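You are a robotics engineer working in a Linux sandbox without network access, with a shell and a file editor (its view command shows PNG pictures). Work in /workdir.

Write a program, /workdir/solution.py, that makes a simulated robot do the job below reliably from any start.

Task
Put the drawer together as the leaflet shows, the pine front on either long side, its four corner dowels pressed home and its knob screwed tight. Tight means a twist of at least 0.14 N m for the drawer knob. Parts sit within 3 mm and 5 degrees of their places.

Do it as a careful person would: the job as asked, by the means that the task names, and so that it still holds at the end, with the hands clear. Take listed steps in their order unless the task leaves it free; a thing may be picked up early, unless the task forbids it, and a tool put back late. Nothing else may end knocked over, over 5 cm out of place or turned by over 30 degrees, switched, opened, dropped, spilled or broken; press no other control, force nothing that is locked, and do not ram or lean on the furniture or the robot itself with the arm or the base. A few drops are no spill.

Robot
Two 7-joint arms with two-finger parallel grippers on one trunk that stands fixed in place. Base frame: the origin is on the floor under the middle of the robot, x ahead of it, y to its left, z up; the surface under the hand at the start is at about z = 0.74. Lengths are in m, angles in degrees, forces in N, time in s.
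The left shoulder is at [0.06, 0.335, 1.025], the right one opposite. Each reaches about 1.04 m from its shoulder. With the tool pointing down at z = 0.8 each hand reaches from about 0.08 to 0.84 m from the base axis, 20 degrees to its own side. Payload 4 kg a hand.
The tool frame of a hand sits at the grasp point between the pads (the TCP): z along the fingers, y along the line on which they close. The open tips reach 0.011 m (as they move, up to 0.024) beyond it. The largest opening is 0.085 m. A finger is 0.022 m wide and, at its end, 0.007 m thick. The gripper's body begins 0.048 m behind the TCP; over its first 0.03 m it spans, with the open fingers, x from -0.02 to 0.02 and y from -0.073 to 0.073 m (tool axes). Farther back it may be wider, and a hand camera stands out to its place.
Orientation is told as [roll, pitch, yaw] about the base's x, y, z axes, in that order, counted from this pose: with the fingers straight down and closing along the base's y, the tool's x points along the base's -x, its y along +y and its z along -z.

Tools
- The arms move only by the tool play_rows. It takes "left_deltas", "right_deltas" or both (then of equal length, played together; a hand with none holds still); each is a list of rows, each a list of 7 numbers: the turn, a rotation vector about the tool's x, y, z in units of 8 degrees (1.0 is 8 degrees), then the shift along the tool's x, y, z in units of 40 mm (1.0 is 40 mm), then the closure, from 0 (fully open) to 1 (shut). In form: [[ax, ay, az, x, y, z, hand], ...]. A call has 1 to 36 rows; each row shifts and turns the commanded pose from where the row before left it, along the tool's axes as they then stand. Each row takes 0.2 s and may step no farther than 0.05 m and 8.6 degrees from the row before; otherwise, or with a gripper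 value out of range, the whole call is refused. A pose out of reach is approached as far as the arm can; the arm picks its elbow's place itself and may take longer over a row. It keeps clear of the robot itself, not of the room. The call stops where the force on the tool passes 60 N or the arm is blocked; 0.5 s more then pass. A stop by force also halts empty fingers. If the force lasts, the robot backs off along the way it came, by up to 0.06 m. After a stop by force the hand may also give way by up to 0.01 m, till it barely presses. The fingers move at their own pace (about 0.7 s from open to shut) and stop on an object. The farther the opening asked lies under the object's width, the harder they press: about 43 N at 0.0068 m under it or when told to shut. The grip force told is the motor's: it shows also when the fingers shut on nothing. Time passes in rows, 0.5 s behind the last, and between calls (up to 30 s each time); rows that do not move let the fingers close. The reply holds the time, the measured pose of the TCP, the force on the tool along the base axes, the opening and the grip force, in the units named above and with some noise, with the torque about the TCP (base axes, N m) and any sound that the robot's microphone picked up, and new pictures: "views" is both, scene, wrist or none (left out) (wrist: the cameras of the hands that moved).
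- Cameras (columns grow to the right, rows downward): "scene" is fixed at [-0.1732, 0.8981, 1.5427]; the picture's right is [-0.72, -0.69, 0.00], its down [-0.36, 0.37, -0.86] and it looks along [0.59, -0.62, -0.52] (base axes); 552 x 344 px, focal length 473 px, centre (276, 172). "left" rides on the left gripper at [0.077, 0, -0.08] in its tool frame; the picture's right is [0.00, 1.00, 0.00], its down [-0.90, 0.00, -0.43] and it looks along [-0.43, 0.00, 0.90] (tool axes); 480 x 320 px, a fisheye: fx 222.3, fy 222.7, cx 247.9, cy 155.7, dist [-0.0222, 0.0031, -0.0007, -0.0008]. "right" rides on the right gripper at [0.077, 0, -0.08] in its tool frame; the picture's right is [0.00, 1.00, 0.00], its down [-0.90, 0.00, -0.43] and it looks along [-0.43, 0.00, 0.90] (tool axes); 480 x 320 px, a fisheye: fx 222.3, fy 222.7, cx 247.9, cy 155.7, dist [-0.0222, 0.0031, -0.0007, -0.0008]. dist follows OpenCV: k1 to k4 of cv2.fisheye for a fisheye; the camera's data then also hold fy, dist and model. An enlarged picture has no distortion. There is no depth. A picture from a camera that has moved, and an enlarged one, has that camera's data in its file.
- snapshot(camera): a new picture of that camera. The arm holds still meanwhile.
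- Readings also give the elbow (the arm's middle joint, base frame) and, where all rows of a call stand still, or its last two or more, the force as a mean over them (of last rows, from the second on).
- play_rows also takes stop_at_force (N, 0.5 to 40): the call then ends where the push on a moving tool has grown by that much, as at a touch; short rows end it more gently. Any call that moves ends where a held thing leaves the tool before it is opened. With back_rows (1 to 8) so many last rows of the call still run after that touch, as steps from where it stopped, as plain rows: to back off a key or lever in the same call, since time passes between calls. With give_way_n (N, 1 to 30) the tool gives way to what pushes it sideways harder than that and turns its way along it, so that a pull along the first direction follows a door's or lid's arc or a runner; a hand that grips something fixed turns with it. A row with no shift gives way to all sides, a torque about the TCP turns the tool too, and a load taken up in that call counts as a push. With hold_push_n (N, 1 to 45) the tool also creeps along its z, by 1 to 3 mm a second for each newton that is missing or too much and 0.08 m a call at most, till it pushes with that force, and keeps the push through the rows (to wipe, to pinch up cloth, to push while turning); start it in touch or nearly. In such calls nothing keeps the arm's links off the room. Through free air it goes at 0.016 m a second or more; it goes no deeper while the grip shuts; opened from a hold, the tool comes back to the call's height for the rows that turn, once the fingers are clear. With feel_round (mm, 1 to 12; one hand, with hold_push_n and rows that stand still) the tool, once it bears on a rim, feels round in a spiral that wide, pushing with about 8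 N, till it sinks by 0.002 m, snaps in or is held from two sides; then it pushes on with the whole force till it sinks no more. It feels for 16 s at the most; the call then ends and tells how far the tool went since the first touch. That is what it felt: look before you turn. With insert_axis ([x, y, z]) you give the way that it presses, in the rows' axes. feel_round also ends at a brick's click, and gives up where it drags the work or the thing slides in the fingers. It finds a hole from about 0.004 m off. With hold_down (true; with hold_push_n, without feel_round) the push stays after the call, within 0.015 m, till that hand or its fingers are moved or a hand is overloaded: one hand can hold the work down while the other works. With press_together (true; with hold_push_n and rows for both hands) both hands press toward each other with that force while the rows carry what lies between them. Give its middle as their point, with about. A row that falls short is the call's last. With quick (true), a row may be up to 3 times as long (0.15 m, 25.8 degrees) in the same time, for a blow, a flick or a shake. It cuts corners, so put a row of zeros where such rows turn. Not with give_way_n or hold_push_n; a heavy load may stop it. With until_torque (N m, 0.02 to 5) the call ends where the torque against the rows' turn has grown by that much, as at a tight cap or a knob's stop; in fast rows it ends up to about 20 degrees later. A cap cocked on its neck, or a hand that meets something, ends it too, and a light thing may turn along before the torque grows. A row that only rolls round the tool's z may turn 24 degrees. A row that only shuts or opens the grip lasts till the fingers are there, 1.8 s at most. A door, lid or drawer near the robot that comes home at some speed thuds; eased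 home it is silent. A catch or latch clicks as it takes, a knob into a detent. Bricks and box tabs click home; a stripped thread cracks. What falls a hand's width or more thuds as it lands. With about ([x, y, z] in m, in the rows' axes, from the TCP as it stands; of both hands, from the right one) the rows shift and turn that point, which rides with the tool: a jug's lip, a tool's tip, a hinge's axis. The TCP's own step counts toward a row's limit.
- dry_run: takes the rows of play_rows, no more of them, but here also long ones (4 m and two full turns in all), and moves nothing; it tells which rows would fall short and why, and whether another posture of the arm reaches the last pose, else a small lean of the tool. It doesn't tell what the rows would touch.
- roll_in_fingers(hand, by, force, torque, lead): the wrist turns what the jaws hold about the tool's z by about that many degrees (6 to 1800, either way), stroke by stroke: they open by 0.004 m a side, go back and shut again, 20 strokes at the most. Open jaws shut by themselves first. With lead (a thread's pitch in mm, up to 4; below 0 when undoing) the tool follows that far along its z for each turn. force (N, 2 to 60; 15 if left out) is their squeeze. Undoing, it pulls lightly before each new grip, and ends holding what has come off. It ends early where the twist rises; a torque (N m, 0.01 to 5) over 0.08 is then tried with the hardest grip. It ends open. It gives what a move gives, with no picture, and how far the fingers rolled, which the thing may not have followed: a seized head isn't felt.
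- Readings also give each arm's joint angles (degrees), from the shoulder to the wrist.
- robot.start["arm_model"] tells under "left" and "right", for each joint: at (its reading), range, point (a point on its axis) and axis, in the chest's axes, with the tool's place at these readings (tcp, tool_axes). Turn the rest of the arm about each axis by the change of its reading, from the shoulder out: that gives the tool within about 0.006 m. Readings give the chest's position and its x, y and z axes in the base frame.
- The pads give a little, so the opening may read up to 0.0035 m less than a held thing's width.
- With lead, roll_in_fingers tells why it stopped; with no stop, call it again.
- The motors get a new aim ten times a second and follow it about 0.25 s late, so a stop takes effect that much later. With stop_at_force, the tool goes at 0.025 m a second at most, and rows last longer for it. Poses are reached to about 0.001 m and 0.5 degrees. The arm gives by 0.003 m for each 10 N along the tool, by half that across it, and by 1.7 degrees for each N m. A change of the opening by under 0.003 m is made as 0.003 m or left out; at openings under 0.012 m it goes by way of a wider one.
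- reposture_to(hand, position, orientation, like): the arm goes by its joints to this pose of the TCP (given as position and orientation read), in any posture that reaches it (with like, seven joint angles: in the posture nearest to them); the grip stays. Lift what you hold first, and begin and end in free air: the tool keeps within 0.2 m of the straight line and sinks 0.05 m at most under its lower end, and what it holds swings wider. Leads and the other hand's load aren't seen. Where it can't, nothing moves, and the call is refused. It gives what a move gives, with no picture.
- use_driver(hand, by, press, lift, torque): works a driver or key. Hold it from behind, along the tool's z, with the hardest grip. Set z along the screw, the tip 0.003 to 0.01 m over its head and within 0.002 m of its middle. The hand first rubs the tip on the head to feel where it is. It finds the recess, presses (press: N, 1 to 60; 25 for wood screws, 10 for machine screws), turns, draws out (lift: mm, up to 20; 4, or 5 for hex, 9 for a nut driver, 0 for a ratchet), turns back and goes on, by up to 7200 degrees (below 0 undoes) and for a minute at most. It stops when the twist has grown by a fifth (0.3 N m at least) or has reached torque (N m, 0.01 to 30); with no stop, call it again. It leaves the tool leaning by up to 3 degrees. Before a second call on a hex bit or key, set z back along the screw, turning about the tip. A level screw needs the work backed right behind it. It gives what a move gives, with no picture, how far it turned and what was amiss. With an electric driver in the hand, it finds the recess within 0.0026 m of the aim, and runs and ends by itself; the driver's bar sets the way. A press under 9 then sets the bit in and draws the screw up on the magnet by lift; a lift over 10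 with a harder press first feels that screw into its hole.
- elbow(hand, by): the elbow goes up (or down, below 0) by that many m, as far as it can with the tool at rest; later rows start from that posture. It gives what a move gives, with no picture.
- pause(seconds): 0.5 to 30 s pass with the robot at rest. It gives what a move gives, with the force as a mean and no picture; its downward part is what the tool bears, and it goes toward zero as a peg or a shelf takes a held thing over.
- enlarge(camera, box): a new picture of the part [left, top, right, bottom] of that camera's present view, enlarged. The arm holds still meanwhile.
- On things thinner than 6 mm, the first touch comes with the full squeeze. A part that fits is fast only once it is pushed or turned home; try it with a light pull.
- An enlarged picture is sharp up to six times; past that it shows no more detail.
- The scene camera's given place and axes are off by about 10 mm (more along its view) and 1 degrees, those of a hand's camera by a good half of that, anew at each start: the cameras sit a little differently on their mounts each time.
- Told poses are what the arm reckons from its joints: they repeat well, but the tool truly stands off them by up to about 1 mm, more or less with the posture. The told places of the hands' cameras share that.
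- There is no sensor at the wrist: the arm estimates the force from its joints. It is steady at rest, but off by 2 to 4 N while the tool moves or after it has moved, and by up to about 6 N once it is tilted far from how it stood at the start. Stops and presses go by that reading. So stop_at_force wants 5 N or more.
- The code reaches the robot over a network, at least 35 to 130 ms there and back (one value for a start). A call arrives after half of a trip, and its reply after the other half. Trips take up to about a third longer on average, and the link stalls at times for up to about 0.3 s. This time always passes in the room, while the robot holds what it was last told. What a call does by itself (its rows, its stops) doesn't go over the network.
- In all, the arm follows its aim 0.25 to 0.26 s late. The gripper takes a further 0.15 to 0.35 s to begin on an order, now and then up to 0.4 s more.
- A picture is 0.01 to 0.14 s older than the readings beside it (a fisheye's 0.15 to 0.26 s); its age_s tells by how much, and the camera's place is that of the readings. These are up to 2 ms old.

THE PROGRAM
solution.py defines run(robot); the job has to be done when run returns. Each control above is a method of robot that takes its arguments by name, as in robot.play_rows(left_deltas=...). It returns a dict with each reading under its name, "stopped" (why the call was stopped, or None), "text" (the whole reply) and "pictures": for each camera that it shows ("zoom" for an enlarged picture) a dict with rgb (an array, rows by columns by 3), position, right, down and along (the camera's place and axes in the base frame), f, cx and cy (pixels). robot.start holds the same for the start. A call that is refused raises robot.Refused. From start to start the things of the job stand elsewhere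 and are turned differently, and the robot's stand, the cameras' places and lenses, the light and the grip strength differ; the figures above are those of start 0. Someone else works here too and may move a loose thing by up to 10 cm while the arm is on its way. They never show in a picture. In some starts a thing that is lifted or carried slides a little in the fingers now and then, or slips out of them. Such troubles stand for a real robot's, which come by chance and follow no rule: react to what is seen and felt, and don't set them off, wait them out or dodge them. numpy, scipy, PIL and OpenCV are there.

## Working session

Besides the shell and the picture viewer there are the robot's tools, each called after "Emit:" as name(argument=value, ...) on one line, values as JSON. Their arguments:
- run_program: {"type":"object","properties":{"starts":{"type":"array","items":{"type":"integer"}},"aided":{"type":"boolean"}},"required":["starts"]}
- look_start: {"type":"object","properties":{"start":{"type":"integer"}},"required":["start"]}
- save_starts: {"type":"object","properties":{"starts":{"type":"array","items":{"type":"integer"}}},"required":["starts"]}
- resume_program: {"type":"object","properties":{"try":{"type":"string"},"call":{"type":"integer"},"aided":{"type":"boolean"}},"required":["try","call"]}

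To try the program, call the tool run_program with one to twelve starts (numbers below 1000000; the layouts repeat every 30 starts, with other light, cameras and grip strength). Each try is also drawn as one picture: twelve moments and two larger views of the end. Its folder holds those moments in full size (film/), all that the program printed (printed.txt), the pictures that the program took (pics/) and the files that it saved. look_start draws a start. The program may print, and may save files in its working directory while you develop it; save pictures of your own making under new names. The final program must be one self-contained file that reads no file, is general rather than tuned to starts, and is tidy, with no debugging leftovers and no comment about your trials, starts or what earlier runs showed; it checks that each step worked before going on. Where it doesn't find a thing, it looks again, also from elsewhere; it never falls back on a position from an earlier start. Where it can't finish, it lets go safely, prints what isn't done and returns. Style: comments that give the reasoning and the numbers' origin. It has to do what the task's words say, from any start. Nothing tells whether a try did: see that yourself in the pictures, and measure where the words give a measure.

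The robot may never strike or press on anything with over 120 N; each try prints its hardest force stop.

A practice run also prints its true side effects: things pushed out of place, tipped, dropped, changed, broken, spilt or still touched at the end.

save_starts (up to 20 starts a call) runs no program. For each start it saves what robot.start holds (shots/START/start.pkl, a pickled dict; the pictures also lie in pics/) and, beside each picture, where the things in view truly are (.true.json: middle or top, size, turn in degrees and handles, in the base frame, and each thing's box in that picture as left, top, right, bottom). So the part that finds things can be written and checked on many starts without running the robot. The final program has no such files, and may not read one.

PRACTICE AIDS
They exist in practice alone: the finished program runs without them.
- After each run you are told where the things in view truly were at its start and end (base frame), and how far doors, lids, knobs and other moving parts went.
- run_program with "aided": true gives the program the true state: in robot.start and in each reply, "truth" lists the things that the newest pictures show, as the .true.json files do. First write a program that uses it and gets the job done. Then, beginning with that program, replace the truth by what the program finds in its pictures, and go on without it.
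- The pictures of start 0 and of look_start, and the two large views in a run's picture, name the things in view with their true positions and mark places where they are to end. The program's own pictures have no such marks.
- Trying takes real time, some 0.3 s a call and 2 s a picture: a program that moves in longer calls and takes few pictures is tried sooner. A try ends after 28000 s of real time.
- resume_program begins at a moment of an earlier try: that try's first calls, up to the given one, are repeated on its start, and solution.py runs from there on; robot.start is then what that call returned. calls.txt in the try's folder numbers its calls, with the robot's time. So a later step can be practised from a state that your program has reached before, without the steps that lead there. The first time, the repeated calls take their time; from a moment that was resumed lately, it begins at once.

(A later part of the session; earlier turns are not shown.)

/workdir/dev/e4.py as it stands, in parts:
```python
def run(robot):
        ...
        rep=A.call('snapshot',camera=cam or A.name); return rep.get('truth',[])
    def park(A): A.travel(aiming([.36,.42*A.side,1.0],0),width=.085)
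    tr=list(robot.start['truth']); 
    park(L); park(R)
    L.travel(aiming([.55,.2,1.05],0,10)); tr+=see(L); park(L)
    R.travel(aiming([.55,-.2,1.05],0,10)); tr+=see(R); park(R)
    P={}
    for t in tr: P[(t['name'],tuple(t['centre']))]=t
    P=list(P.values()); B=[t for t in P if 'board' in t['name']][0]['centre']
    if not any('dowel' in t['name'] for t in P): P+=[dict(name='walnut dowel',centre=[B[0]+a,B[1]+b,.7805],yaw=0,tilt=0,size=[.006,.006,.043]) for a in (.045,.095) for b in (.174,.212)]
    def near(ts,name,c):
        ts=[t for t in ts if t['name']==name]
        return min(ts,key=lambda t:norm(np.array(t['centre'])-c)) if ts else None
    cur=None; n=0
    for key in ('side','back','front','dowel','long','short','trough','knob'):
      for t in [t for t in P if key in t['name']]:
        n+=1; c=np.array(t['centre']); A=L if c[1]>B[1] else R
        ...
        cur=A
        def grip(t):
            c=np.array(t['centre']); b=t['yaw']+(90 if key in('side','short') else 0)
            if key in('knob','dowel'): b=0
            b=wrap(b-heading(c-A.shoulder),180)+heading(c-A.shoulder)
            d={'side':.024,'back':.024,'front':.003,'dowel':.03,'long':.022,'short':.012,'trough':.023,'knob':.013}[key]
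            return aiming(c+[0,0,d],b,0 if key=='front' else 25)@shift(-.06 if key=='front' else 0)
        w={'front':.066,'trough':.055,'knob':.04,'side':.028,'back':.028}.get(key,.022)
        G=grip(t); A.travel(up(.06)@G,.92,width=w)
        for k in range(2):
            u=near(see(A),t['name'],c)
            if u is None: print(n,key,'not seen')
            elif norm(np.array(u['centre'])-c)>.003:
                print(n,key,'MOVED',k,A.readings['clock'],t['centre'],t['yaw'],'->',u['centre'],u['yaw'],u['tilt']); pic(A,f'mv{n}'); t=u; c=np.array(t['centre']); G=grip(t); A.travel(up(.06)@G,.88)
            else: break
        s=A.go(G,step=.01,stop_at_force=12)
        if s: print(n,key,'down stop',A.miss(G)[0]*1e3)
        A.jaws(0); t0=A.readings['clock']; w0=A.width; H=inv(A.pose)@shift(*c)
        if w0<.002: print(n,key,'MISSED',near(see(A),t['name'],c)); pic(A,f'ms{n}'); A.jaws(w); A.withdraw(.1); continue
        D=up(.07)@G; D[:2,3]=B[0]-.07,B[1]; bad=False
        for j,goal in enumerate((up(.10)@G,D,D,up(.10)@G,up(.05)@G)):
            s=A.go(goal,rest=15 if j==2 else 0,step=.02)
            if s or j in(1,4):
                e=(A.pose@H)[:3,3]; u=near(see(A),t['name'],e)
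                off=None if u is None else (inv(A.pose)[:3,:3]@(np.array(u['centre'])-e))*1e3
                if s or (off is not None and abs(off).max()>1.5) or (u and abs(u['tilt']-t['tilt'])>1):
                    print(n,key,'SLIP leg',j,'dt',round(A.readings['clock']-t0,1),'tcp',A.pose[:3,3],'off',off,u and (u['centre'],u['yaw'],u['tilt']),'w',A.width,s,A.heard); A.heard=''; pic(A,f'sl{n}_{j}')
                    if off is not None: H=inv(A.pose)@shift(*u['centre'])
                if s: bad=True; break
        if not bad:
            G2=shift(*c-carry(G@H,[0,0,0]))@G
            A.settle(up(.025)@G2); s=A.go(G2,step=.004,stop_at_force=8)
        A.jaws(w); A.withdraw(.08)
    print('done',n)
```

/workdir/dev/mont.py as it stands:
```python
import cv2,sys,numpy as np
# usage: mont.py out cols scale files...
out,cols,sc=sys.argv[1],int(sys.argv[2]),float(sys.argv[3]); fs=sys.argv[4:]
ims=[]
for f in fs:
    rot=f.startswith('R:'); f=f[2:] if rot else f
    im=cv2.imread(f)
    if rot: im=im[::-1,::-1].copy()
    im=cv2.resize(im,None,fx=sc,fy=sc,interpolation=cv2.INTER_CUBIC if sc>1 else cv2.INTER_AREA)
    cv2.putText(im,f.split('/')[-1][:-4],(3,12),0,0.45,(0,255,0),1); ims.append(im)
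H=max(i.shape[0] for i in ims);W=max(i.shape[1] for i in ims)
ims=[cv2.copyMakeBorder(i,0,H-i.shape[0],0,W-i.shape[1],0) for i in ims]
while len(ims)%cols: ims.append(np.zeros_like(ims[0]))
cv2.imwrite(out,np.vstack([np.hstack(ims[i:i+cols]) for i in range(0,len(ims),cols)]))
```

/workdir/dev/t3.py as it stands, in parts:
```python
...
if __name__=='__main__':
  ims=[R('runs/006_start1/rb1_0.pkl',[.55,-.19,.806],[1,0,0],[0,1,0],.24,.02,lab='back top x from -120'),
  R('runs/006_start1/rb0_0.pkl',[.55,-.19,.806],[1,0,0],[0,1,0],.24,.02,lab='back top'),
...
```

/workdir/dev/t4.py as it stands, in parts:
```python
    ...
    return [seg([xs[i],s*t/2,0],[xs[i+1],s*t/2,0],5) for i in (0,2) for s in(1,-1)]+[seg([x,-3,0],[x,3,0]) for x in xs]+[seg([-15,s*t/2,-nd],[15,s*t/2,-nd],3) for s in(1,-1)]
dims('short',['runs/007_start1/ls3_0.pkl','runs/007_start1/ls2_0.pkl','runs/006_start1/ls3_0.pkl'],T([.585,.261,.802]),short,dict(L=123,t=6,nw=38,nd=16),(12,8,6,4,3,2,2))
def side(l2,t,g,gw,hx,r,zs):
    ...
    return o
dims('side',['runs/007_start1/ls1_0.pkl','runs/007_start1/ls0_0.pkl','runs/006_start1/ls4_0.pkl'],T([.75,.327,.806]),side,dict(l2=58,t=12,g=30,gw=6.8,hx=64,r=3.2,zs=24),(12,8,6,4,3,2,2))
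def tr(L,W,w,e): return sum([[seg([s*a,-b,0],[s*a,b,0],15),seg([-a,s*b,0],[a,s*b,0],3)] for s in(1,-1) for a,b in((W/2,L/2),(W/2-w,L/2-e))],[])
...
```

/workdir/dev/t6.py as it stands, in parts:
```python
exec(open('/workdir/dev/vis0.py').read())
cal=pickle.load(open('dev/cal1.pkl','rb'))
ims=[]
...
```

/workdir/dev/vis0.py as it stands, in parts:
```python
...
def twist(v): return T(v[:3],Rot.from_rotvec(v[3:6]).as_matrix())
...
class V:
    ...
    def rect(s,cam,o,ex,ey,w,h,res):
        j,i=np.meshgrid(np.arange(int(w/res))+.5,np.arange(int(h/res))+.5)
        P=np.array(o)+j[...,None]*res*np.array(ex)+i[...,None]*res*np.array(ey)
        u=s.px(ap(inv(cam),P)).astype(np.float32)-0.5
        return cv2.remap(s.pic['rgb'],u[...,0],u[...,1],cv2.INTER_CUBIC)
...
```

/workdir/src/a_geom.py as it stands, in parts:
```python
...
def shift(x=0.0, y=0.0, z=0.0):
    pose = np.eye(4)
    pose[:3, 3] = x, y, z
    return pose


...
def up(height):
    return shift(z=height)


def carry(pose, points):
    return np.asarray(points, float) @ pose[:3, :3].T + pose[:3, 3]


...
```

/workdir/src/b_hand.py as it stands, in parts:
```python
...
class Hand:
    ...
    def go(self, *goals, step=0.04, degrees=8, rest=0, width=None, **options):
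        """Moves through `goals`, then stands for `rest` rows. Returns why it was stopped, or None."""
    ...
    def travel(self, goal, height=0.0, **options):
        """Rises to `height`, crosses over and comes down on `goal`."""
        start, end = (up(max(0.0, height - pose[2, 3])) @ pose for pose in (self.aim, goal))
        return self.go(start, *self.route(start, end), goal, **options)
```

View /workdir/pics/m2.png

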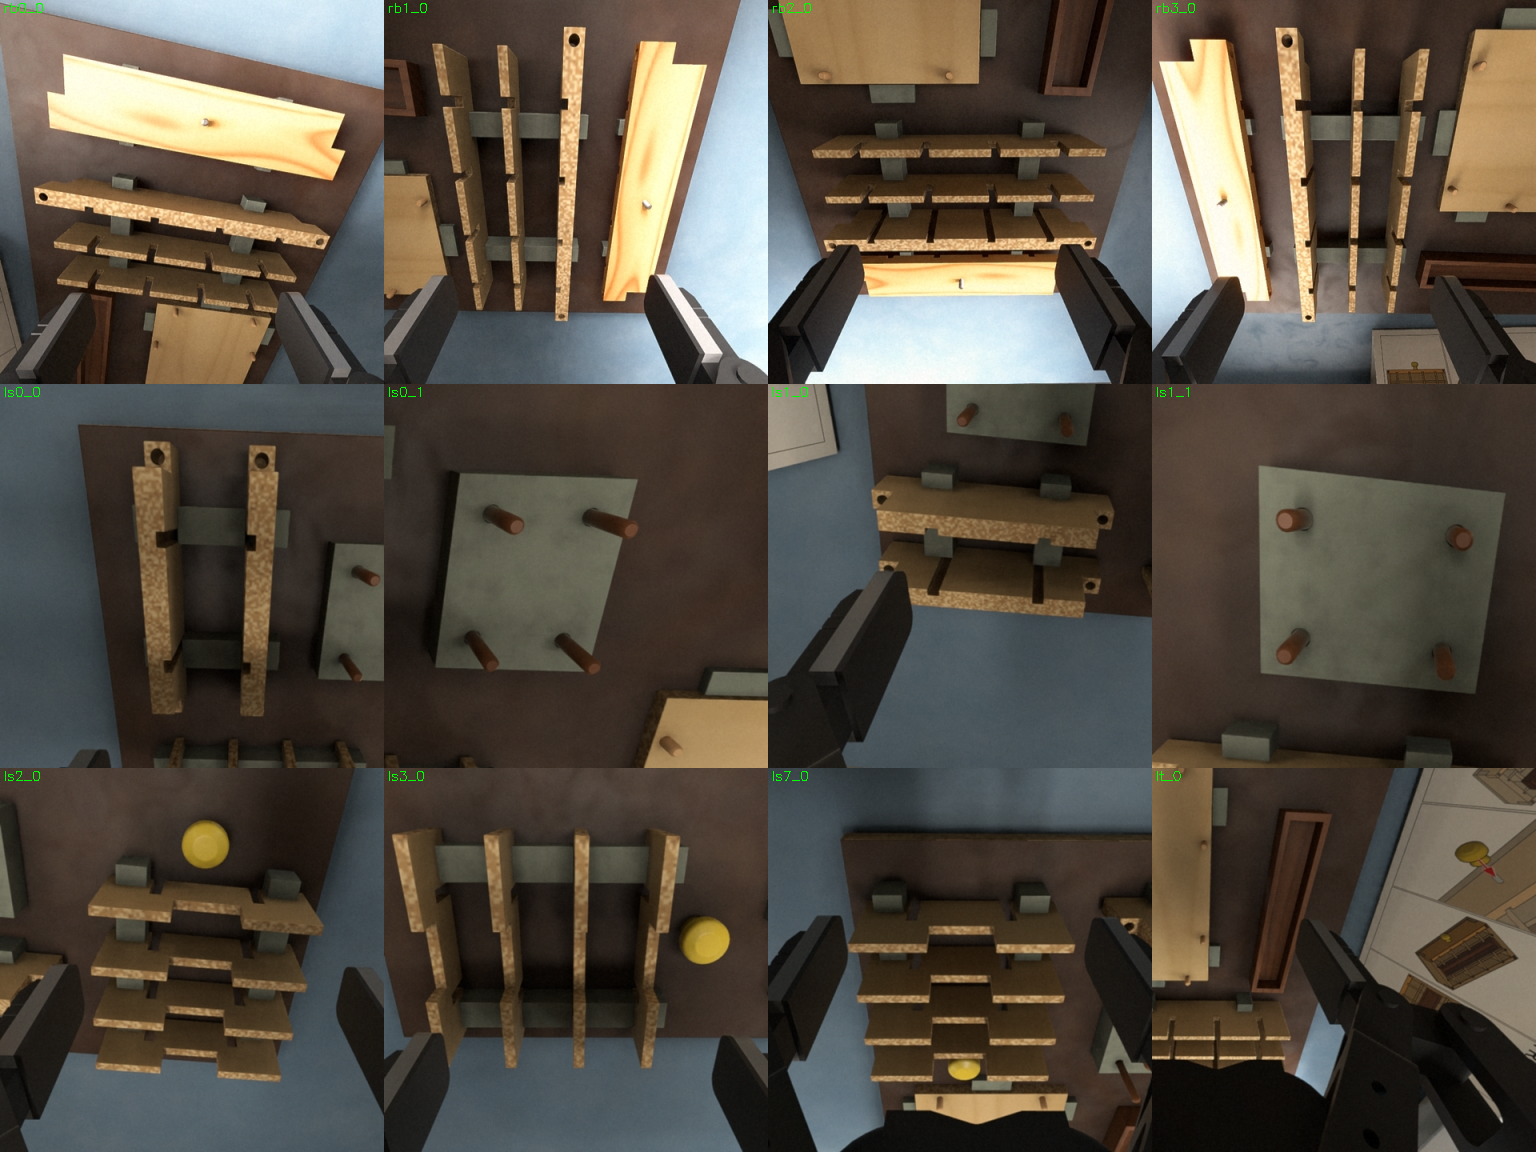

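```bash
cd /workdir && python3 - <<'E'
s=open('dev/e4.py').read()
s=s.replace("""B=[t for t in P if 'board' in t['name']][0]['centre']""","""l=max([t['centre'] for t in P if 'long' in t['name']],key=lambda c:c[1]); B=[l[0],l[1]+.16]""")
s=s.replace("shift(-.06 if key=='front' else 0)","shift(-.02 if key=='front' else 0)")
s=s.replace("norm(np.array(u['centre'])-c)>.003:","norm(np.array(u['centre'])-c)>.005:")
s=s.replace("G=grip(t); A.travel(up(.06)@G,.92,width=w)","G=grip(t)\n        if norm(carry(G,[0,0,-.31])-A.shoulder)>.72: print(n,key,'far'); continue\n        A.travel(up(.06)@G,.92,width=w)")
s=s.replace("if u is None: print(n,key,'not seen')","if u is None: pass")
s=s.replace("else: break\n        s=A.go(G,step","else: t=u; c=np.array(t['centre']); G=grip(t); break\n        s=A.go(G,step")
s=s.replace("abs(off).max()>1.5","abs(off).max()>2")
open('dev/e4.py','w').write(s)
E
cat src/a_geom.py src/b_hand.py dev/dbg.py dev/e4.py > solution.py
```

```text
(no output)
```

Emit:
run_program(starts=[0,2,3,5,7,8,9,10], aided=true)

```text
start 0: the program ran to its end; ended at 476 s after 267 calls; force stops 0; side effects: none; picture: runs/025_start0/film.png
truly, at the start (base frame, m): drawer side middle [0.75, 0.375, 0.782], turned -90.0 degrees; drawer side middle [0.75, 0.327, 0.782], turned 90.0 degrees; drawer back middle [0.67, -0.18, 0.782], turned 0.0 degrees; pine drawer front middle [0.67, -0.25, 0.779], turned 0.0 degrees; long divider middle [0.67, -0.1, 0.78], turned 0.0 degrees; long divider middle [0.67, -0.138, 0.78], turned 0.0 degrees; short divider middle [0.585, 0.375, 0.78], turned -90.0 degrees; short divider middle [0.585, 0.337, 0.78], turned -90.0 degrees; short divider middle [0.585, 0.299, 0.78], turned -90.0 degrees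; short divider middle [0.585, 0.261, 0.78], turned -90.0 degrees; pencil trough middle [0.765, 0.06, 0.764], turned -90.0 degrees; drawer knob middle [0.545, 0.22, 0.767], turned -90.0 degrees; walnut dowel middle [0.715, 0.272, 0.78], turned -90.0 degrees; walnut dowel middle [0.765, 0.272, 0.78], turned -90.0 degrees; walnut dowel middle [0.715, 0.234, 0.78], turned -90.0 degrees; walnut dowel middle [0.765, 0.234, 0.78], turned -90.0 degrees
truly, at the end (base frame, m): drawer side middle [0.75, 0.375, 0.782], turned -90.0 degrees; drawer side middle [0.751, 0.327, 0.782], turned 90.0 degrees; drawer back middle [0.67, -0.18, 0.782], turned 0.0 degrees; pine drawer front middle [0.67, -0.25, 0.779], turned 0.0 degrees; long divider middle [0.67, -0.099, 0.78], turned 0.0 degrees; long divider middle [0.671, -0.138, 0.78], turned 0.0 degrees; short divider middle [0.585, 0.375, 0.78], turned -90.0 degrees; short divider middle [0.585, 0.337, 0.78], turned -90.0 degrees; short divider middle [0.585, 0.299, 0.78], turned -90.0 degrees; short divider middle [0.586, 0.261, 0.78], turned -90.0 degrees; pencil trough middle [0.765, 0.06, 0.764], turned -90.0 degrees; drawer knob middle [0.544, 0.22, 0.767], turned -90.0 degrees; walnut dowel middle [0.715, 0.272, 0.78], turned -90.0 degrees; walnut dowel middle [0.765, 0.272, 0.78], turned -91.0 degrees; walnut dowel middle [0.715, 0.234, 0.78], turned -90.0 degrees; walnut dowel middle [0.765, 0.234, 0.78], turned -90.0 degrees
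2 side SLIP leg 4 dt 14.6 tcp [0.75 0.33 0.86] off [-1.48 -0.23  3.06] ([0.75, 0.327, 0.828], 90.0, 2) w 0.012 None 
9 long SLIP leg 0 dt 1.3 tcp [ 0.67 -0.1   0.89] off [-37.45  -0.58  79.97] ([0.67, -0.099, 0.78], 0.0, 0) w 0.0 stopped in row 5 (right hand): the held thing left the tool; the commanded pose is now the measured one 
10 long SLIP leg 4 dt 12.5 tcp [ 0.67 -0.14  0.85] off [-2.02 -0.84  4.02] ([0.67, -0.137, 0.825], 0.0, 2) w 0.006 None 
15 trough far
16 knob down stop [-0.6 -1.4 11.5]
done 16

start 2: the program ran to its end; ended at 486 s after 280 calls; force stops 0; side effects: none; picture: runs/025_start2/film.png
truly, at the start (base frame, m): drawer side middle [0.75, 0.275, 0.782], turned -90.0 degrees; drawer side middle [0.75, 0.227, 0.782], turned 90.0 degrees; drawer back middle [0.67, -0.28, 0.782], turned 0.0 degrees; pine drawer front middle [0.67, -0.35, 0.779], turned 0.0 degrees; long divider middle [0.67, -0.2, 0.78], turned 0.0 degrees; long divider middle [0.67, -0.238, 0.78], turned 0.0 degrees; short divider middle [0.585, 0.275, 0.78], turned -90.0 degrees; short divider middle [0.585, 0.237, 0.78], turned -90.0 degrees; short divider middle [0.585, 0.199, 0.78], turned -90.0 degrees; short divider middle [0.585, 0.161, 0.78], turned -90.0 degrees; pencil trough middle [0.725, -0.011, 0.764], turned -89.0 degrees; drawer knob middle [0.545, 0.12, 0.767], turned -90.0 degrees; walnut dowel middle [0.715, 0.172, 0.78], turned -90.0 degrees; walnut dowel middle [0.765, 0.172, 0.78], turned -90.0 degrees; walnut dowel middle [0.715, 0.134, 0.78], turned -90.0 degrees; walnut dowel middle [0.765, 0.134, 0.78], turned -90.0 degrees
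truly, at the end (base frame, m): drawer side middle [0.75, 0.275, 0.782], turned -90.0 degrees; drawer side middle [0.749, 0.227, 0.782], turned 90.0 degrees; drawer back middle [0.67, -0.28, 0.782], turned 0.0 degrees; pine drawer front middle [0.67, -0.351, 0.779], turned 0.0 degrees; long divider middle [0.67, -0.2, 0.78], turned 0.0 degrees; long divider middle [0.67, -0.238, 0.78], turned 0.0 degrees; short divider middle [0.585, 0.275, 0.78], turned -90.0 degrees; short divider middle [0.584, 0.238, 0.78], turned -90.0 degrees; short divider middle [0.585, 0.2, 0.78], turned -90.0 degrees; short divider middle [0.585, 0.161, 0.78], turned -90.0 degrees; pencil trough middle [0.726, -0.01, 0.764], turned -89.0 degrees; drawer knob middle [0.577, 0.097, 0.766], turned -152.0 degrees; walnut dowel middle [0.715, 0.172, 0.78], turned -90.0 degrees; walnut dowel middle [0.765, 0.172, 0.78], turned -90.0 degrees; walnut dowel middle [0.715, 0.135, 0.78], turned -90.0 degrees; walnut dowel middle [0.765, 0.134, 0.78], turned -93.0 degrees
3 back SLIP leg 4 dt 13.2 tcp [ 0.67 -0.28  0.86] off [-1.19 -0.24  2.31] ([0.67, -0.28, 0.829], 0.0, 1) w 0.012 None 
4 front SLIP leg 4 dt 14.4 tcp [ 0.65 -0.35  0.83] off [ 0.12 -0.79  3.8 ] ([0.671, -0.35, 0.825], 0.0, 4) w 0.048 None 
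11 short SLIP leg 4 dt 14.5 tcp [0.59 0.27 0.84] off [-20.9   -0.48  45.2 ] ([0.585, 0.275, 0.78], -90.0, 0) w 0.0 stopped in row 3 (left hand): the held thing left the tool; the commanded pose is now the measured one 
16 knob down stop [-0.6  0.1 17.9]
16 knob SLIP leg 1 dt 2.6 tcp [0.56 0.07 0.87] off [-18.17 -27.17  72.11] ([0.577, 0.097, 0.766], -152.0, 69) w 0.0 stopped in row 3 (left hand): the held thing left the tool; the commanded pose is now the measured one 
done 16

start 3: the program ran to its end; ended at 472 s after 269 calls; force stops 0; side effects: none; picture: runs/025_start3/film.png
truly, at the start (base frame, m): drawer side middle [0.75, 0.275, 0.782], turned -90.0 degrees; drawer side middle [0.75, 0.227, 0.782], turned 90.0 degrees; drawer back middle [0.67, -0.28, 0.782], turned 0.0 degrees; pine drawer front middle [0.67, -0.35, 0.779], turned 0.0 degrees; long divider middle [0.67, -0.2, 0.78], turned 0.0 degrees; long divider middle [0.67, -0.238, 0.78], turned 0.0 degrees; short divider middle [0.585, 0.275, 0.78], turned -90.0 degrees; short divider middle [0.585, 0.237, 0.78], turned -90.0 degrees; short divider middle [0.585, 0.199, 0.78], turned -90.0 degrees; short divider middle [0.585, 0.161, 0.78], turned -90.0 degrees; pencil trough middle [0.765, -0.04, 0.764], turned -90.0 degrees; drawer knob middle [0.545, 0.12, 0.767], turned -90.0 degrees; walnut dowel middle [0.715, 0.172, 0.78], turned -90.0 degrees; walnut dowel middle [0.765, 0.172, 0.78], turned -90.0 degrees; walnut dowel middle [0.715, 0.134, 0.78], turned -90.0 degrees; walnut dowel middle [0.765, 0.134, 0.78], turned -90.0 degrees
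truly, at the end (base frame, m): drawer side middle [0.75, 0.275, 0.782], turned -90.0 degrees; drawer side middle [0.75, 0.228, 0.782], turned 90.0 degrees; drawer back middle [0.67, -0.28, 0.782], turned 0.0 degrees; pine drawer front middle [0.67, -0.35, 0.779], turned 0.0 degrees; long divider middle [0.669, -0.2, 0.78], turned 0.0 degrees; long divider middle [0.67, -0.237, 0.78], turned 0.0 degrees; short divider middle [0.585, 0.276, 0.78], turned -90.0 degrees; short divider middle [0.585, 0.238, 0.78], turned -90.0 degrees; short divider middle [0.585, 0.199, 0.78], turned -90.0 degrees; short divider middle [0.585, 0.161, 0.78], turned -90.0 degrees; pencil trough middle [0.765, -0.04, 0.764], turned -90.0 degrees; drawer knob middle [0.544, 0.121, 0.767], turned -90.0 degrees; walnut dowel middle [0.715, 0.172, 0.78], turned -90.0 degrees; walnut dowel middle [0.765, 0.173, 0.78], turned -90.0 degrees; walnut dowel middle [0.715, 0.135, 0.78], turned -90.0 degrees; walnut dowel middle [0.765, 0.134, 0.78], turned -90.0 degrees
7 dowel SLIP leg 1 dt 4.4 tcp [ 0.6  -0.04  0.88] off [ 0.14  0.   -0.05] ([0.6, -0.039, 0.849], -90.0, 2) w 0.0061 None 
7 dowel SLIP leg 4 dt 12.5 tcp [0.71 0.13 0.86] off [ 0.18 -0.    0.08] ([0.715, 0.134, 0.83], -90.0, 2) w 0.0061 None 
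11 short SLIP leg 4 dt 14.7 tcp [0.59 0.28 0.84] off [-0.57 -0.5   1.72] ([0.585, 0.276, 0.828], -90.0, 3) w 0.0061 None 
13 short SLIP leg 1 dt 4.8 tcp [ 0.6  -0.04  0.86] off [-2.84 -0.37  4.19] ([0.599, -0.04, 0.844], -90.0, 3) w 0.0061 None 
13 short SLIP leg 4 dt 13.3 tcp [0.58 0.2  0.84] off [0.27 0.07 0.13] ([0.584, 0.199, 0.825], -90.0, 3) w 0.0061 None 
15 trough far
16 knob down stop [ 0.3 -0.8 18.1]
done 16

start 5: the program ran to its end; ended at 424 s after 241 calls; force stops 0; side effects: none; picture: runs/025_start5/film.png
truly, at the start (base frame, m): drawer side middle [0.75, 0.325, 0.782], turned -90.0 degrees; drawer side middle [0.75, 0.277, 0.782], turned 90.0 degrees; drawer back middle [0.67, -0.23, 0.782], turned 0.0 degrees; pine drawer front middle [0.67, -0.3, 0.779], turned 0.0 degrees; long divider middle [0.67, -0.15, 0.78], turned 0.0 degrees; long divider middle [0.67, -0.188, 0.78], turned 0.0 degrees; short divider middle [0.585, 0.325, 0.78], turned -90.0 degrees; short divider middle [0.585, 0.287, 0.78], turned -90.0 degrees; short divider middle [0.585, 0.249, 0.78], turned -90.0 degrees; short divider middle [0.585, 0.211, 0.78], turned -90.0 degrees; pencil trough middle [0.762, 0.03, 0.764], turned 71.0 degrees; drawer knob middle [0.533, 0.158, 0.767], turned -109.0 degrees; walnut dowel middle [0.715, 0.222, 0.78], turned -90.0 degrees; walnut dowel middle [0.715, 0.184, 0.78], turned -90.0 degrees; walnut dowel middle [0.765, 0.184, 0.78], turned -90.0 degrees; drawer bottom middle [0.615, 0.01, 0.764], turned -90.0 degrees
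truly, at the end (base frame, m): drawer side middle [0.749, 0.325, 0.782], turned -90.0 degrees; drawer side middle [0.75, 0.277, 0.782], turned 90.0 degrees; drawer back middle [0.67, -0.23, 0.782], turned 0.0 degrees; pine drawer front middle [0.644, -0.116, 0.785], turned -3.0 degrees; long divider middle [0.67, -0.15, 0.78], turned 0.0 degrees; long divider middle [0.669, -0.188, 0.78], turned 0.0 degrees; short divider middle [0.584, 0.325, 0.78], turned -90.0 degrees; short divider middle [0.593, 0.27, 0.776], turned 84.0 degrees; short divider middle [0.586, 0.23, 0.789], turned -90.0 degrees; short divider middle [0.585, 0.21, 0.78], turned -90.0 degrees; pencil trough middle [0.762, 0.03, 0.764], turned 71.0 degrees; drawer knob middle [0.533, 0.157, 0.767], turned -109.0 degrees; walnut dowel middle [0.715, 0.222, 0.78], turned -89.0 degrees; walnut dowel middle [0.765, 0.222, 0.78], turned -90.0 degrees; walnut dowel middle [0.715, 0.184, 0.78], turned -94.0 degrees; walnut dowel middle [0.765, 0.184, 0.78], turned -90.0 degrees
3 back SLIP leg 0 dt 1.7 tcp [ 0.67 -0.23  0.91] off [-43.28   0.1   90.93] ([0.67, -0.23, 0.782], 0.0, 0) w 0.0 stopped in row 5 (right hand): the held thing left the tool; the commanded pose is now the measured one 
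4 front SLIP leg 3 dt 11.8 tcp [ 0.63 -0.17  0.87] off [ -6.45 -54.4   81.71] ([0.643, -0.116, 0.785], -4.0, 1) w 0.0304 stopped in row 10 (right hand): the held thing left the tool; the commanded pose is now the measured one 
9 long down stop [0.6 0.9 9.2]
9 long SLIP leg 4 dt 11.7 tcp [ 0.67 -0.15  0.85] off [-2.18 -0.21  4.61] ([0.669, -0.15, 0.815], 0.0, 2) w 0.006 None 
11 short SLIP leg 4 dt 15.6 tcp [0.59 0.33 0.84] off [-21.68   0.32  44.29] ([0.584, 0.325, 0.78], -90.0, 0) w 0.0 stopped in row 3 (left hand): the held thing left the tool; the commanded pose is now the measured one 
12 short SLIP leg 0 dt 1.7 tcp [0.59 0.29 0.89] off [-34.88  15.61  91.47] ([0.593, 0.271, 0.783], -90.0, 63) w 0.0 stopped in row 5 (left hand): the held thing left the tool; the commanded pose is now the measured one 
13 short down stop [-0.6 -1.4 15.3]
13 short SLIP leg 1 dt 4.8 tcp [0.6  0.01 0.86] off [ 0.45 -1.7   0.11] ([0.601, 0.012, 0.835], -90.0, 1) w 0.006 None 
13 short SLIP leg 4 dt 13.2 tcp [0.59 0.25 0.84] off [ 0.11  1.27 -0.4 ] ([0.586, 0.249, 0.814], -90.0, 1) w 0.006 None 
14 short down stop [-0.4 -0.2 30.2]
14 short MISSED {'name': 'short divider', 'centre': [0.585, 0.21, 0.78], 'size': [0.006, 0.123, 0.044], 'yaw': -90.0, 'tilt': 4, 'foot_top_z': [0.758, 0.802]}
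15 trough far
done 16

start 7: the program ran to its end; ended at 495 s after 286 calls; force stops 0; side effects: none; picture: runs/025_start7/film.png
truly, at the start (base frame, m): drawer side middle [0.7, 0.275, 0.782], turned -90.0 degrees; drawer side middle [0.7, 0.227, 0.782], turned 90.0 degrees; drawer back middle [0.62, -0.28, 0.782], turned 0.0 degrees; pine drawer front middle [0.62, -0.35, 0.779], turned 0.0 degrees; long divider middle [0.62, -0.2, 0.78], turned 0.0 degrees; long divider middle [0.62, -0.238, 0.78], turned 0.0 degrees; short divider middle [0.535, 0.275, 0.78], turned -90.0 degrees; short divider middle [0.535, 0.237, 0.78], turned -90.0 degrees; short divider middle [0.535, 0.199, 0.78], turned -90.0 degrees; short divider middle [0.535, 0.161, 0.78], turned -90.0 degrees; pencil trough middle [0.705, -0.031, 0.764], turned 77.0 degrees; drawer knob middle [0.549, 0.113, 0.767], turned 63.0 degrees; walnut dowel middle [0.665, 0.172, 0.78], turned -90.0 degrees; walnut dowel middle [0.715, 0.172, 0.78], turned -90.0 degrees; walnut dowel middle [0.665, 0.134, 0.78], turned -90.0 degrees; drawer bottom middle [0.565, -0.04, 0.764], turned -90.0 degrees
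truly, at the end (base frame, m): drawer side middle [0.7, 0.275, 0.782], turned -90.0 degrees; drawer side middle [0.7, 0.227, 0.782], turned 90.0 degrees; drawer back middle [0.62, -0.281, 0.782], turned 0.0 degrees; pine drawer front middle [0.62, -0.35, 0.779], turned 0.0 degrees; long divider middle [0.62, -0.2, 0.78], turned 0.0 degrees; long divider middle [0.62, -0.238, 0.78], turned 0.0 degrees; short divider middle [0.535, 0.274, 0.78], turned -90.0 degrees; short divider middle [0.535, 0.236, 0.78], turned -90.0 degrees; short divider middle [0.535, 0.199, 0.78], turned -90.0 degrees; short divider middle [0.536, 0.161, 0.78], turned -90.0 degrees; pencil trough middle [0.706, -0.03, 0.764], turned 76.0 degrees; drawer knob middle [0.549, 0.113, 0.767], turned 62.0 degrees; walnut dowel middle [0.665, 0.172, 0.78], turned -91.0 degrees; walnut dowel middle [0.715, 0.172, 0.78], turned -90.0 degrees; walnut dowel middle [0.665, 0.134, 0.78], turned -90.0 degrees; walnut dowel middle [0.715, 0.134, 0.78], turned -89.0 degrees
16 knob SLIP leg 1 dt 3.7 tcp [ 0.55 -0.04  0.85] off [-0.43  6.08 -0.9 ] ([0.549, -0.04, 0.829], 62.0, 3) w 0.0261 None 
16 knob SLIP leg 4 dt 11.0 tcp [0.55 0.11 0.83] off [ 0.5  -0.03  0.12] ([0.548, 0.113, 0.809], 62.0, 3) w 0.0261 None 
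done 16

start 8: the program ran to its end; ended at 450 s after 254 calls; force stops 0; side effects: none; picture: runs/025_start8/film.png
truly, at the start (base frame, m): drawer side middle [0.75, 0.375, 0.782], turned -90.0 degrees; drawer side middle [0.75, 0.327, 0.782], turned 90.0 degrees; drawer back middle [0.67, -0.18, 0.782], turned 0.0 degrees; pine drawer front middle [0.67, -0.25, 0.779], turned 0.0 degrees; long divider middle [0.67, -0.1, 0.78], turned 0.0 degrees; long divider middle [0.67, -0.138, 0.78], turned 0.0 degrees; short divider middle [0.585, 0.375, 0.78], turned -90.0 degrees; short divider middle [0.585, 0.337, 0.78], turned -90.0 degrees; short divider middle [0.585, 0.299, 0.78], turned -90.0 degrees; short divider middle [0.585, 0.261, 0.78], turned -90.0 degrees; pencil trough middle [0.765, 0.06, 0.764], turned -90.0 degrees; drawer knob middle [0.53, 0.212, 0.767], turned -57.0 degrees; walnut dowel middle [0.715, 0.272, 0.78], turned -90.0 degrees; walnut dowel middle [0.765, 0.272, 0.78], turned -90.0 degrees; walnut dowel middle [0.715, 0.234, 0.78], turned -90.0 degrees; walnut dowel middle [0.765, 0.234, 0.78], turned -90.0 degrees
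truly, at the end (base frame, m): drawer side middle [0.75, 0.375, 0.782], turned -90.0 degrees; drawer side middle [0.75, 0.327, 0.782], turned 90.0 degrees; drawer back middle [0.671, -0.18, 0.782], turned 0.0 degrees; pine drawer front middle [0.671, -0.249, 0.779], turned 0.0 degrees; long divider middle [0.673, -0.075, 0.772], turned 1.0 degrees; long divider middle [0.67, -0.138, 0.78], turned 0.0 degrees; short divider middle [0.586, 0.375, 0.78], turned -90.0 degrees; short divider middle [0.585, 0.337, 0.78], turned -90.0 degrees; short divider middle [0.585, 0.299, 0.78], turned -90.0 degrees; short divider middle [0.582, 0.23, 0.769], turned 90.0 degrees; pencil trough middle [0.765, 0.06, 0.764], turned -90.0 degrees; drawer knob middle [0.529, 0.204, 0.767], turned -57.0 degrees; walnut dowel middle [0.715, 0.272, 0.78], turned -90.0 degrees; walnut dowel middle [0.765, 0.272, 0.78], turned -90.0 degrees; walnut dowel middle [0.715, 0.234, 0.78], turned -88.0 degrees; walnut dowel middle [0.765, 0.234, 0.78], turned -90.0 degrees
4 front SLIP leg 4 dt 14.3 tcp [ 0.65 -0.25  0.83] off [0.91 1.39 2.1 ] ([0.671, -0.251, 0.825], 0.0, 4) w 0.0481 None 
9 long SLIP leg 3 dt 10.6 tcp [ 0.67 -0.1   0.9 ] off [-42.08  37.63  90.25] ([0.67, -0.138, 0.78], 0.0, 0) w 0.0 stopped in row 9 (right hand): the held thing left the tool; the commanded pose is now the measured one 
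14 short SLIP leg 4 dt 12.2 tcp [0.58 0.26 0.84] off [-21.42 -38.3   45.38] ([0.585, 0.299, 0.78], -90.0, 0) w 0.0 stopped in row 3 (left hand): the held thing left the tool; the commanded pose is now the measured one 
15 trough far
16 knob down stop [ 0.2 -0.8 13.9]
done 16

start 9: the program ran to its end; ended at 510 s after 293 calls; force stops 0; side effects: none; picture: runs/025_start9/film.png
truly, at the start (base frame, m): drawer side middle [0.7, 0.325, 0.782], turned -90.0 degrees; drawer side middle [0.7, 0.277, 0.782], turned 90.0 degrees; drawer back middle [0.62, -0.23, 0.782], turned 0.0 degrees; pine drawer front middle [0.62, -0.3, 0.779], turned 0.0 degrees; long divider middle [0.62, -0.15, 0.78], turned 0.0 degrees; long divider middle [0.62, -0.188, 0.78], turned 0.0 degrees; short divider middle [0.535, 0.325, 0.78], turned -90.0 degrees; short divider middle [0.535, 0.287, 0.78], turned -90.0 degrees; short divider middle [0.535, 0.249, 0.78], turned -90.0 degrees; short divider middle [0.535, 0.211, 0.78], turned -90.0 degrees; pencil trough middle [0.715, 0.01, 0.764], turned -90.0 degrees; drawer knob middle [0.51, 0.157, 0.767], turned 65.0 degrees; drawer bottom middle [0.565, 0.01, 0.764], turned -90.0 degrees; drawer board middle [0.62, 0.01, 0.756], turned -90.0 degrees
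truly, at the end (base frame, m): drawer side middle [0.582, 0.078, 0.788], turned -90.0 degrees; drawer side middle [0.7, 0.277, 0.782], turned 90.0 degrees; drawer back middle [0.62, -0.23, 0.782], turned 0.0 degrees; pine drawer front middle [0.62, -0.3, 0.779], turned 0.0 degrees; long divider middle [0.62, -0.15, 0.78], turned 0.0 degrees; long divider middle [0.62, -0.188, 0.78], turned 0.0 degrees; short divider middle [0.535, 0.325, 0.78], turned -90.0 degrees; short divider middle [0.535, 0.287, 0.78], turned -90.0 degrees; short divider middle [0.535, 0.249, 0.78], turned -90.0 degrees; short divider middle [0.534, 0.21, 0.78], turned -90.0 degrees; pencil trough middle [0.715, 0.01, 0.764], turned -90.0 degrees; drawer knob middle [0.511, 0.157, 0.767], turned 65.0 degrees; walnut dowel middle [0.665, 0.222, 0.78], turned -149.0 degrees; walnut dowel middle [0.715, 0.222, 0.78], turned -90.0 degrees; walnut dowel middle [0.665, 0.184, 0.78], turned -90.0 degrees; walnut dowel middle [0.715, 0.184, 0.78], turned -90.0 degrees
1 side SLIP leg 1 dt 5.5 tcp [0.57 0.04 0.88] off [-14.34 -33.85  67.16] ([0.582, 0.078, 0.788], -90.0, 0) w 0.0 stopped in row 17 (left hand): the held thing left the tool; the commanded pose is now the measured one 
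4 front SLIP leg 4 dt 14.5 tcp [ 0.6  -0.3   0.83] off [ 0.39 -0.8   1.6 ] ([0.62, -0.3, 0.827], 0.0, 2) w 0.0481 None 
5 dowel SLIP leg 4 dt 13.1 tcp [0.66 0.22 0.86] off [ 0.51  0.3  -0.87] ([0.665, 0.222, 0.831], -149.0, 2) w 0.006 None 
9 long SLIP leg 1 dt 4.0 tcp [0.55 0.01 0.87] off [-2.22 -0.73  4.81] ([0.551, 0.01, 0.845], 0.0, 1) w 0.006 None 
14 short SLIP leg 4 dt 12.5 tcp [0.53 0.21 0.84] off [-1.74  0.33  4.71] ([0.535, 0.211, 0.825], -90.0, 3) w 0.006 None 
done 16

start 10: the program ran to its end; ended at 467 s after 268 calls; force stops 0; side effects: none; picture: runs/025_start10/film.png
truly, at the start (base frame, m): drawer side middle [0.75, 0.325, 0.782], turned -90.0 degrees; drawer side middle [0.75, 0.277, 0.782], turned 90.0 degrees; drawer back middle [0.67, -0.23, 0.782], turned 0.0 degrees; pine drawer front middle [0.67, -0.3, 0.779], turned 0.0 degrees; long divider middle [0.67, -0.15, 0.78], turned 0.0 degrees; long divider middle [0.67, -0.188, 0.78], turned 0.0 degrees; short divider middle [0.585, 0.325, 0.78], turned -90.0 degrees; short divider middle [0.585, 0.287, 0.78], turned -90.0 degrees; short divider middle [0.585, 0.249, 0.78], turned -90.0 degrees; short divider middle [0.585, 0.211, 0.78], turned -90.0 degrees; pencil trough middle [0.765, 0.01, 0.764], turned -90.0 degrees; drawer knob middle [0.545, 0.17, 0.767], turned -90.0 degrees; drawer bottom middle [0.615, 0.01, 0.764], turned -90.0 degrees; drawer board middle [0.67, 0.01, 0.756], turned -90.0 degrees
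truly, at the end (base frame, m): drawer side middle [0.75, 0.325, 0.782], turned -90.0 degrees; drawer side middle [0.75, 0.277, 0.782], turned 90.0 degrees; drawer back middle [0.67, -0.23, 0.782], turned 0.0 degrees; pine drawer front middle [0.671, -0.3, 0.779], turned 0.0 degrees; long divider middle [0.67, -0.15, 0.78], turned 0.0 degrees; long divider middle [0.67, -0.188, 0.78], turned 0.0 degrees; short divider middle [0.584, 0.325, 0.78], turned -90.0 degrees; short divider middle [0.585, 0.287, 0.78], turned -90.0 degrees; short divider middle [0.585, 0.249, 0.78], turned -90.0 degrees; short divider middle [0.586, 0.211, 0.78], turned -90.0 degrees; pencil trough middle [0.765, 0.01, 0.764], turned -90.0 degrees; drawer knob middle [0.545, 0.17, 0.767], turned -90.0 degrees; walnut dowel middle [0.715, 0.222, 0.78], turned -89.0 degrees; walnut dowel middle [0.765, 0.222, 0.78], turned -87.0 degrees; walnut dowel middle [0.715, 0.184, 0.78], turned -83.0 degrees; walnut dowel middle [0.765, 0.184, 0.78], turned -95.0 degrees
15 trough far
16 knob down stop [ 0.1 -0.3 10.9]
done 16
```

```bash
cd /workdir && ls runs/025_start5/film runs/025_start5/*.png | tr '\n' ' '; python3 dev/mont.py pics/m1.png 3 1 runs/025_start5/{sl4_3,sl12_0,ms14}.png runs/025_start8/{sl9_3,sl14_4}.png runs/025_start9/sl1_1.png; python3 -c "
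import json
for s in (0,5,9,13):
  for c in ('scene','left','right'):
    d=json.load(open(f'shots/{s}/pics/000_{c}.true.json'))
    print(s,c,[k for k in d if k!='things'],sorted(set(t['name'] for t in d['things'])))
" | cut -c1-260 | head -6
```

```text
runs/025_start5/film.png runs/025_start5/ms14.png runs/025_start5/sl11_4.png runs/025_start5/sl12_0.png runs/025_start5/sl13_1.png runs/025_start5/sl13_4.png runs/025_start5/sl3_0.png runs/025_start5/sl4_3.png runs/025_start5/sl9_4.png  runs/025_start5/film: 00_0s.png 01_22s.png 02_45s.png 03_68s.png 04_96s.png 05_122s.png 06_147s.png 07_187s.png 08_237s.png 09_299s.png 10_355s.png 11_424s.png 0 scene ['time_s'] ['drawer back', 'drawer knob', 'drawer side', 'long divider', 'pencil trough', 'pine drawer front', 'short divider', 'walnut dowel']
0 left ['time_s'] ['drawer back', 'drawer knob', 'drawer side', 'long divider', 'pencil trough', 'pine drawer front', 'short divider', 'walnut dowel']
0 right ['time_s'] ['drawer back', 'drawer knob', 'drawer side', 'long divider', 'pencil trough', 'pine drawer front', 'short divider', 'walnut dowel']
5 scene ['time_s'] ['drawer back', 'drawer bottom', 'drawer knob', 'drawer side', 'long divider', 'pencil trough', 'pine drawer front', 'short divider', 'walnut dowel']
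5 left ['time_s'] ['drawer back', 'drawer bottom', 'drawer knob', 'drawer side', 'long divider', 'pencil trough', 'pine drawer front', 'short divider', 'walnut dowel']
5 right ['time_s'] ['drawer back', 'drawer bottom', 'drawer knob', 'drawer side', 'long divider', 'pencil trough', 'pine drawer front', 'short divider', 'walnut dowel']
```

View /workdir/pics/m1.png

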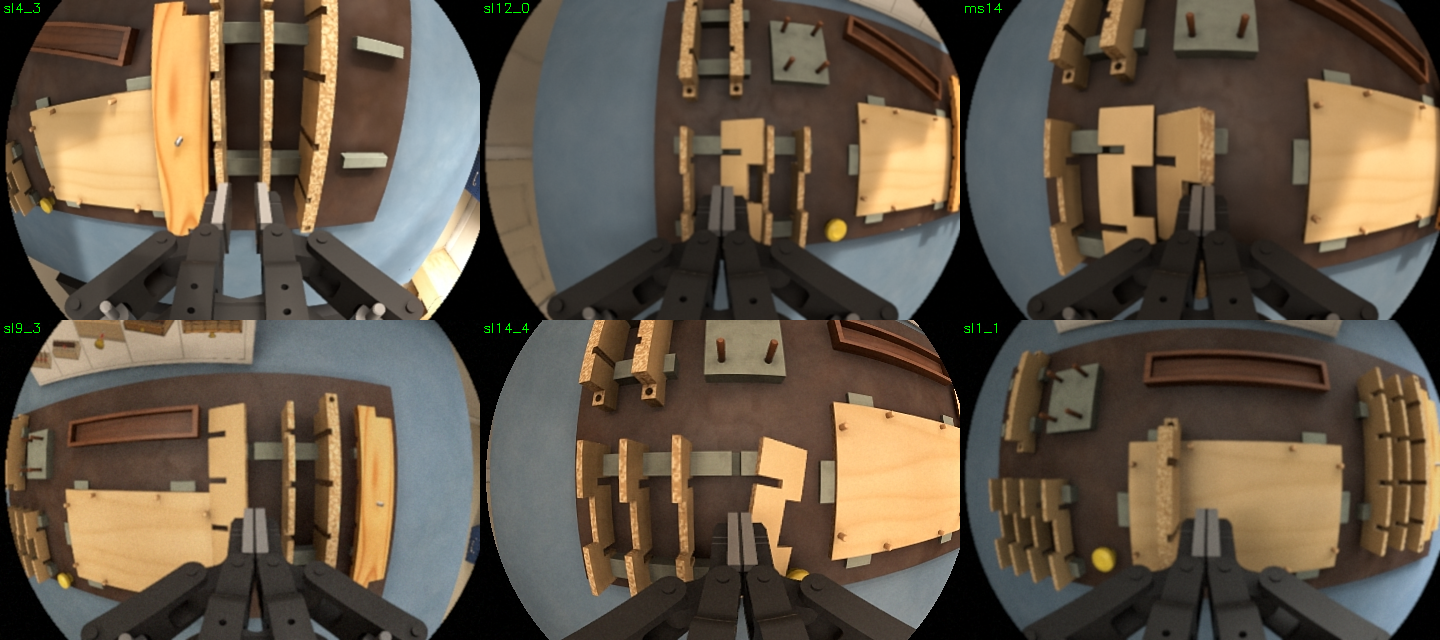

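```bash
cd /workdir && cat > dev/t7.py <<'E'
exec(open('/workdir/dev/vis0.py').read())
cal=pickle.load(open('dev/cal1.pkl','rb'))
def top(f,z,x0,x1,y0,y1,res=.0004):
    v=V(f); im=v.rect(v.cam@twist(cal[v.hand]),[.67+x1,.06+y1,z],[0,-1,0],[-1,0,0],y1-y0,x1-x0,res)[:,:,::-1]
    im=(255*(im/255.)**.6).astype(np.uint8).copy()
    for y in np.arange(np.ceil(y0*50),y1*50):
        u=int((y1-y/50)/res); cv2.line(im,(u,0),(u,8),(0,255,0),1); cv2.putText(im,str(int(y*20)),(u-12,20),0,.35,(0,255,0),1)
    for x in np.arange(np.ceil(x0*50),x1*50):
        u=int((x1-x/50)/res); cv2.line(im,(0,u),(8,u),(0,255,0),1); cv2.putText(im,str(int(x*20)),(10,u+4),0,.35,(0,255,0),1)
    for y in np.arange(np.ceil(y0*100),y1*100):
        for x in np.arange(np.ceil(x0*100),x1*100): im[min(int((x1-x/100)/res),len(im)-1),min(int((y1-y/100)/res),im.shape[1]-1)]=(0,255,255)
    return im
a=top('runs/006_start1/rb1_0.pkl',.773,-.1,.1,-.35,-.11)
b=top('runs/007_start1/ls0_0.pkl',.773,-.0,.2,.12,.36)
c=top('runs/007_start1/ls3_0.pkl',.773,-.18,.02,.12,.36)
d=top('runs/006_start1/r0_0.pkl',.761,-.16,.04,-.14,.14)
w=max(i.shape[1] for i in (a,b,c,d)); p=lambda i:cv2.copyMakeBorder(i,0,502-i.shape[0],0,w-i.shape[1],0)
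cv2.imwrite('pics/m1.png',np.vstack([np.hstack([p(a),p(b)]),np.hstack([p(c),p(d)])]))
E
python3 dev/t7.py
```

```text
(no output)
```

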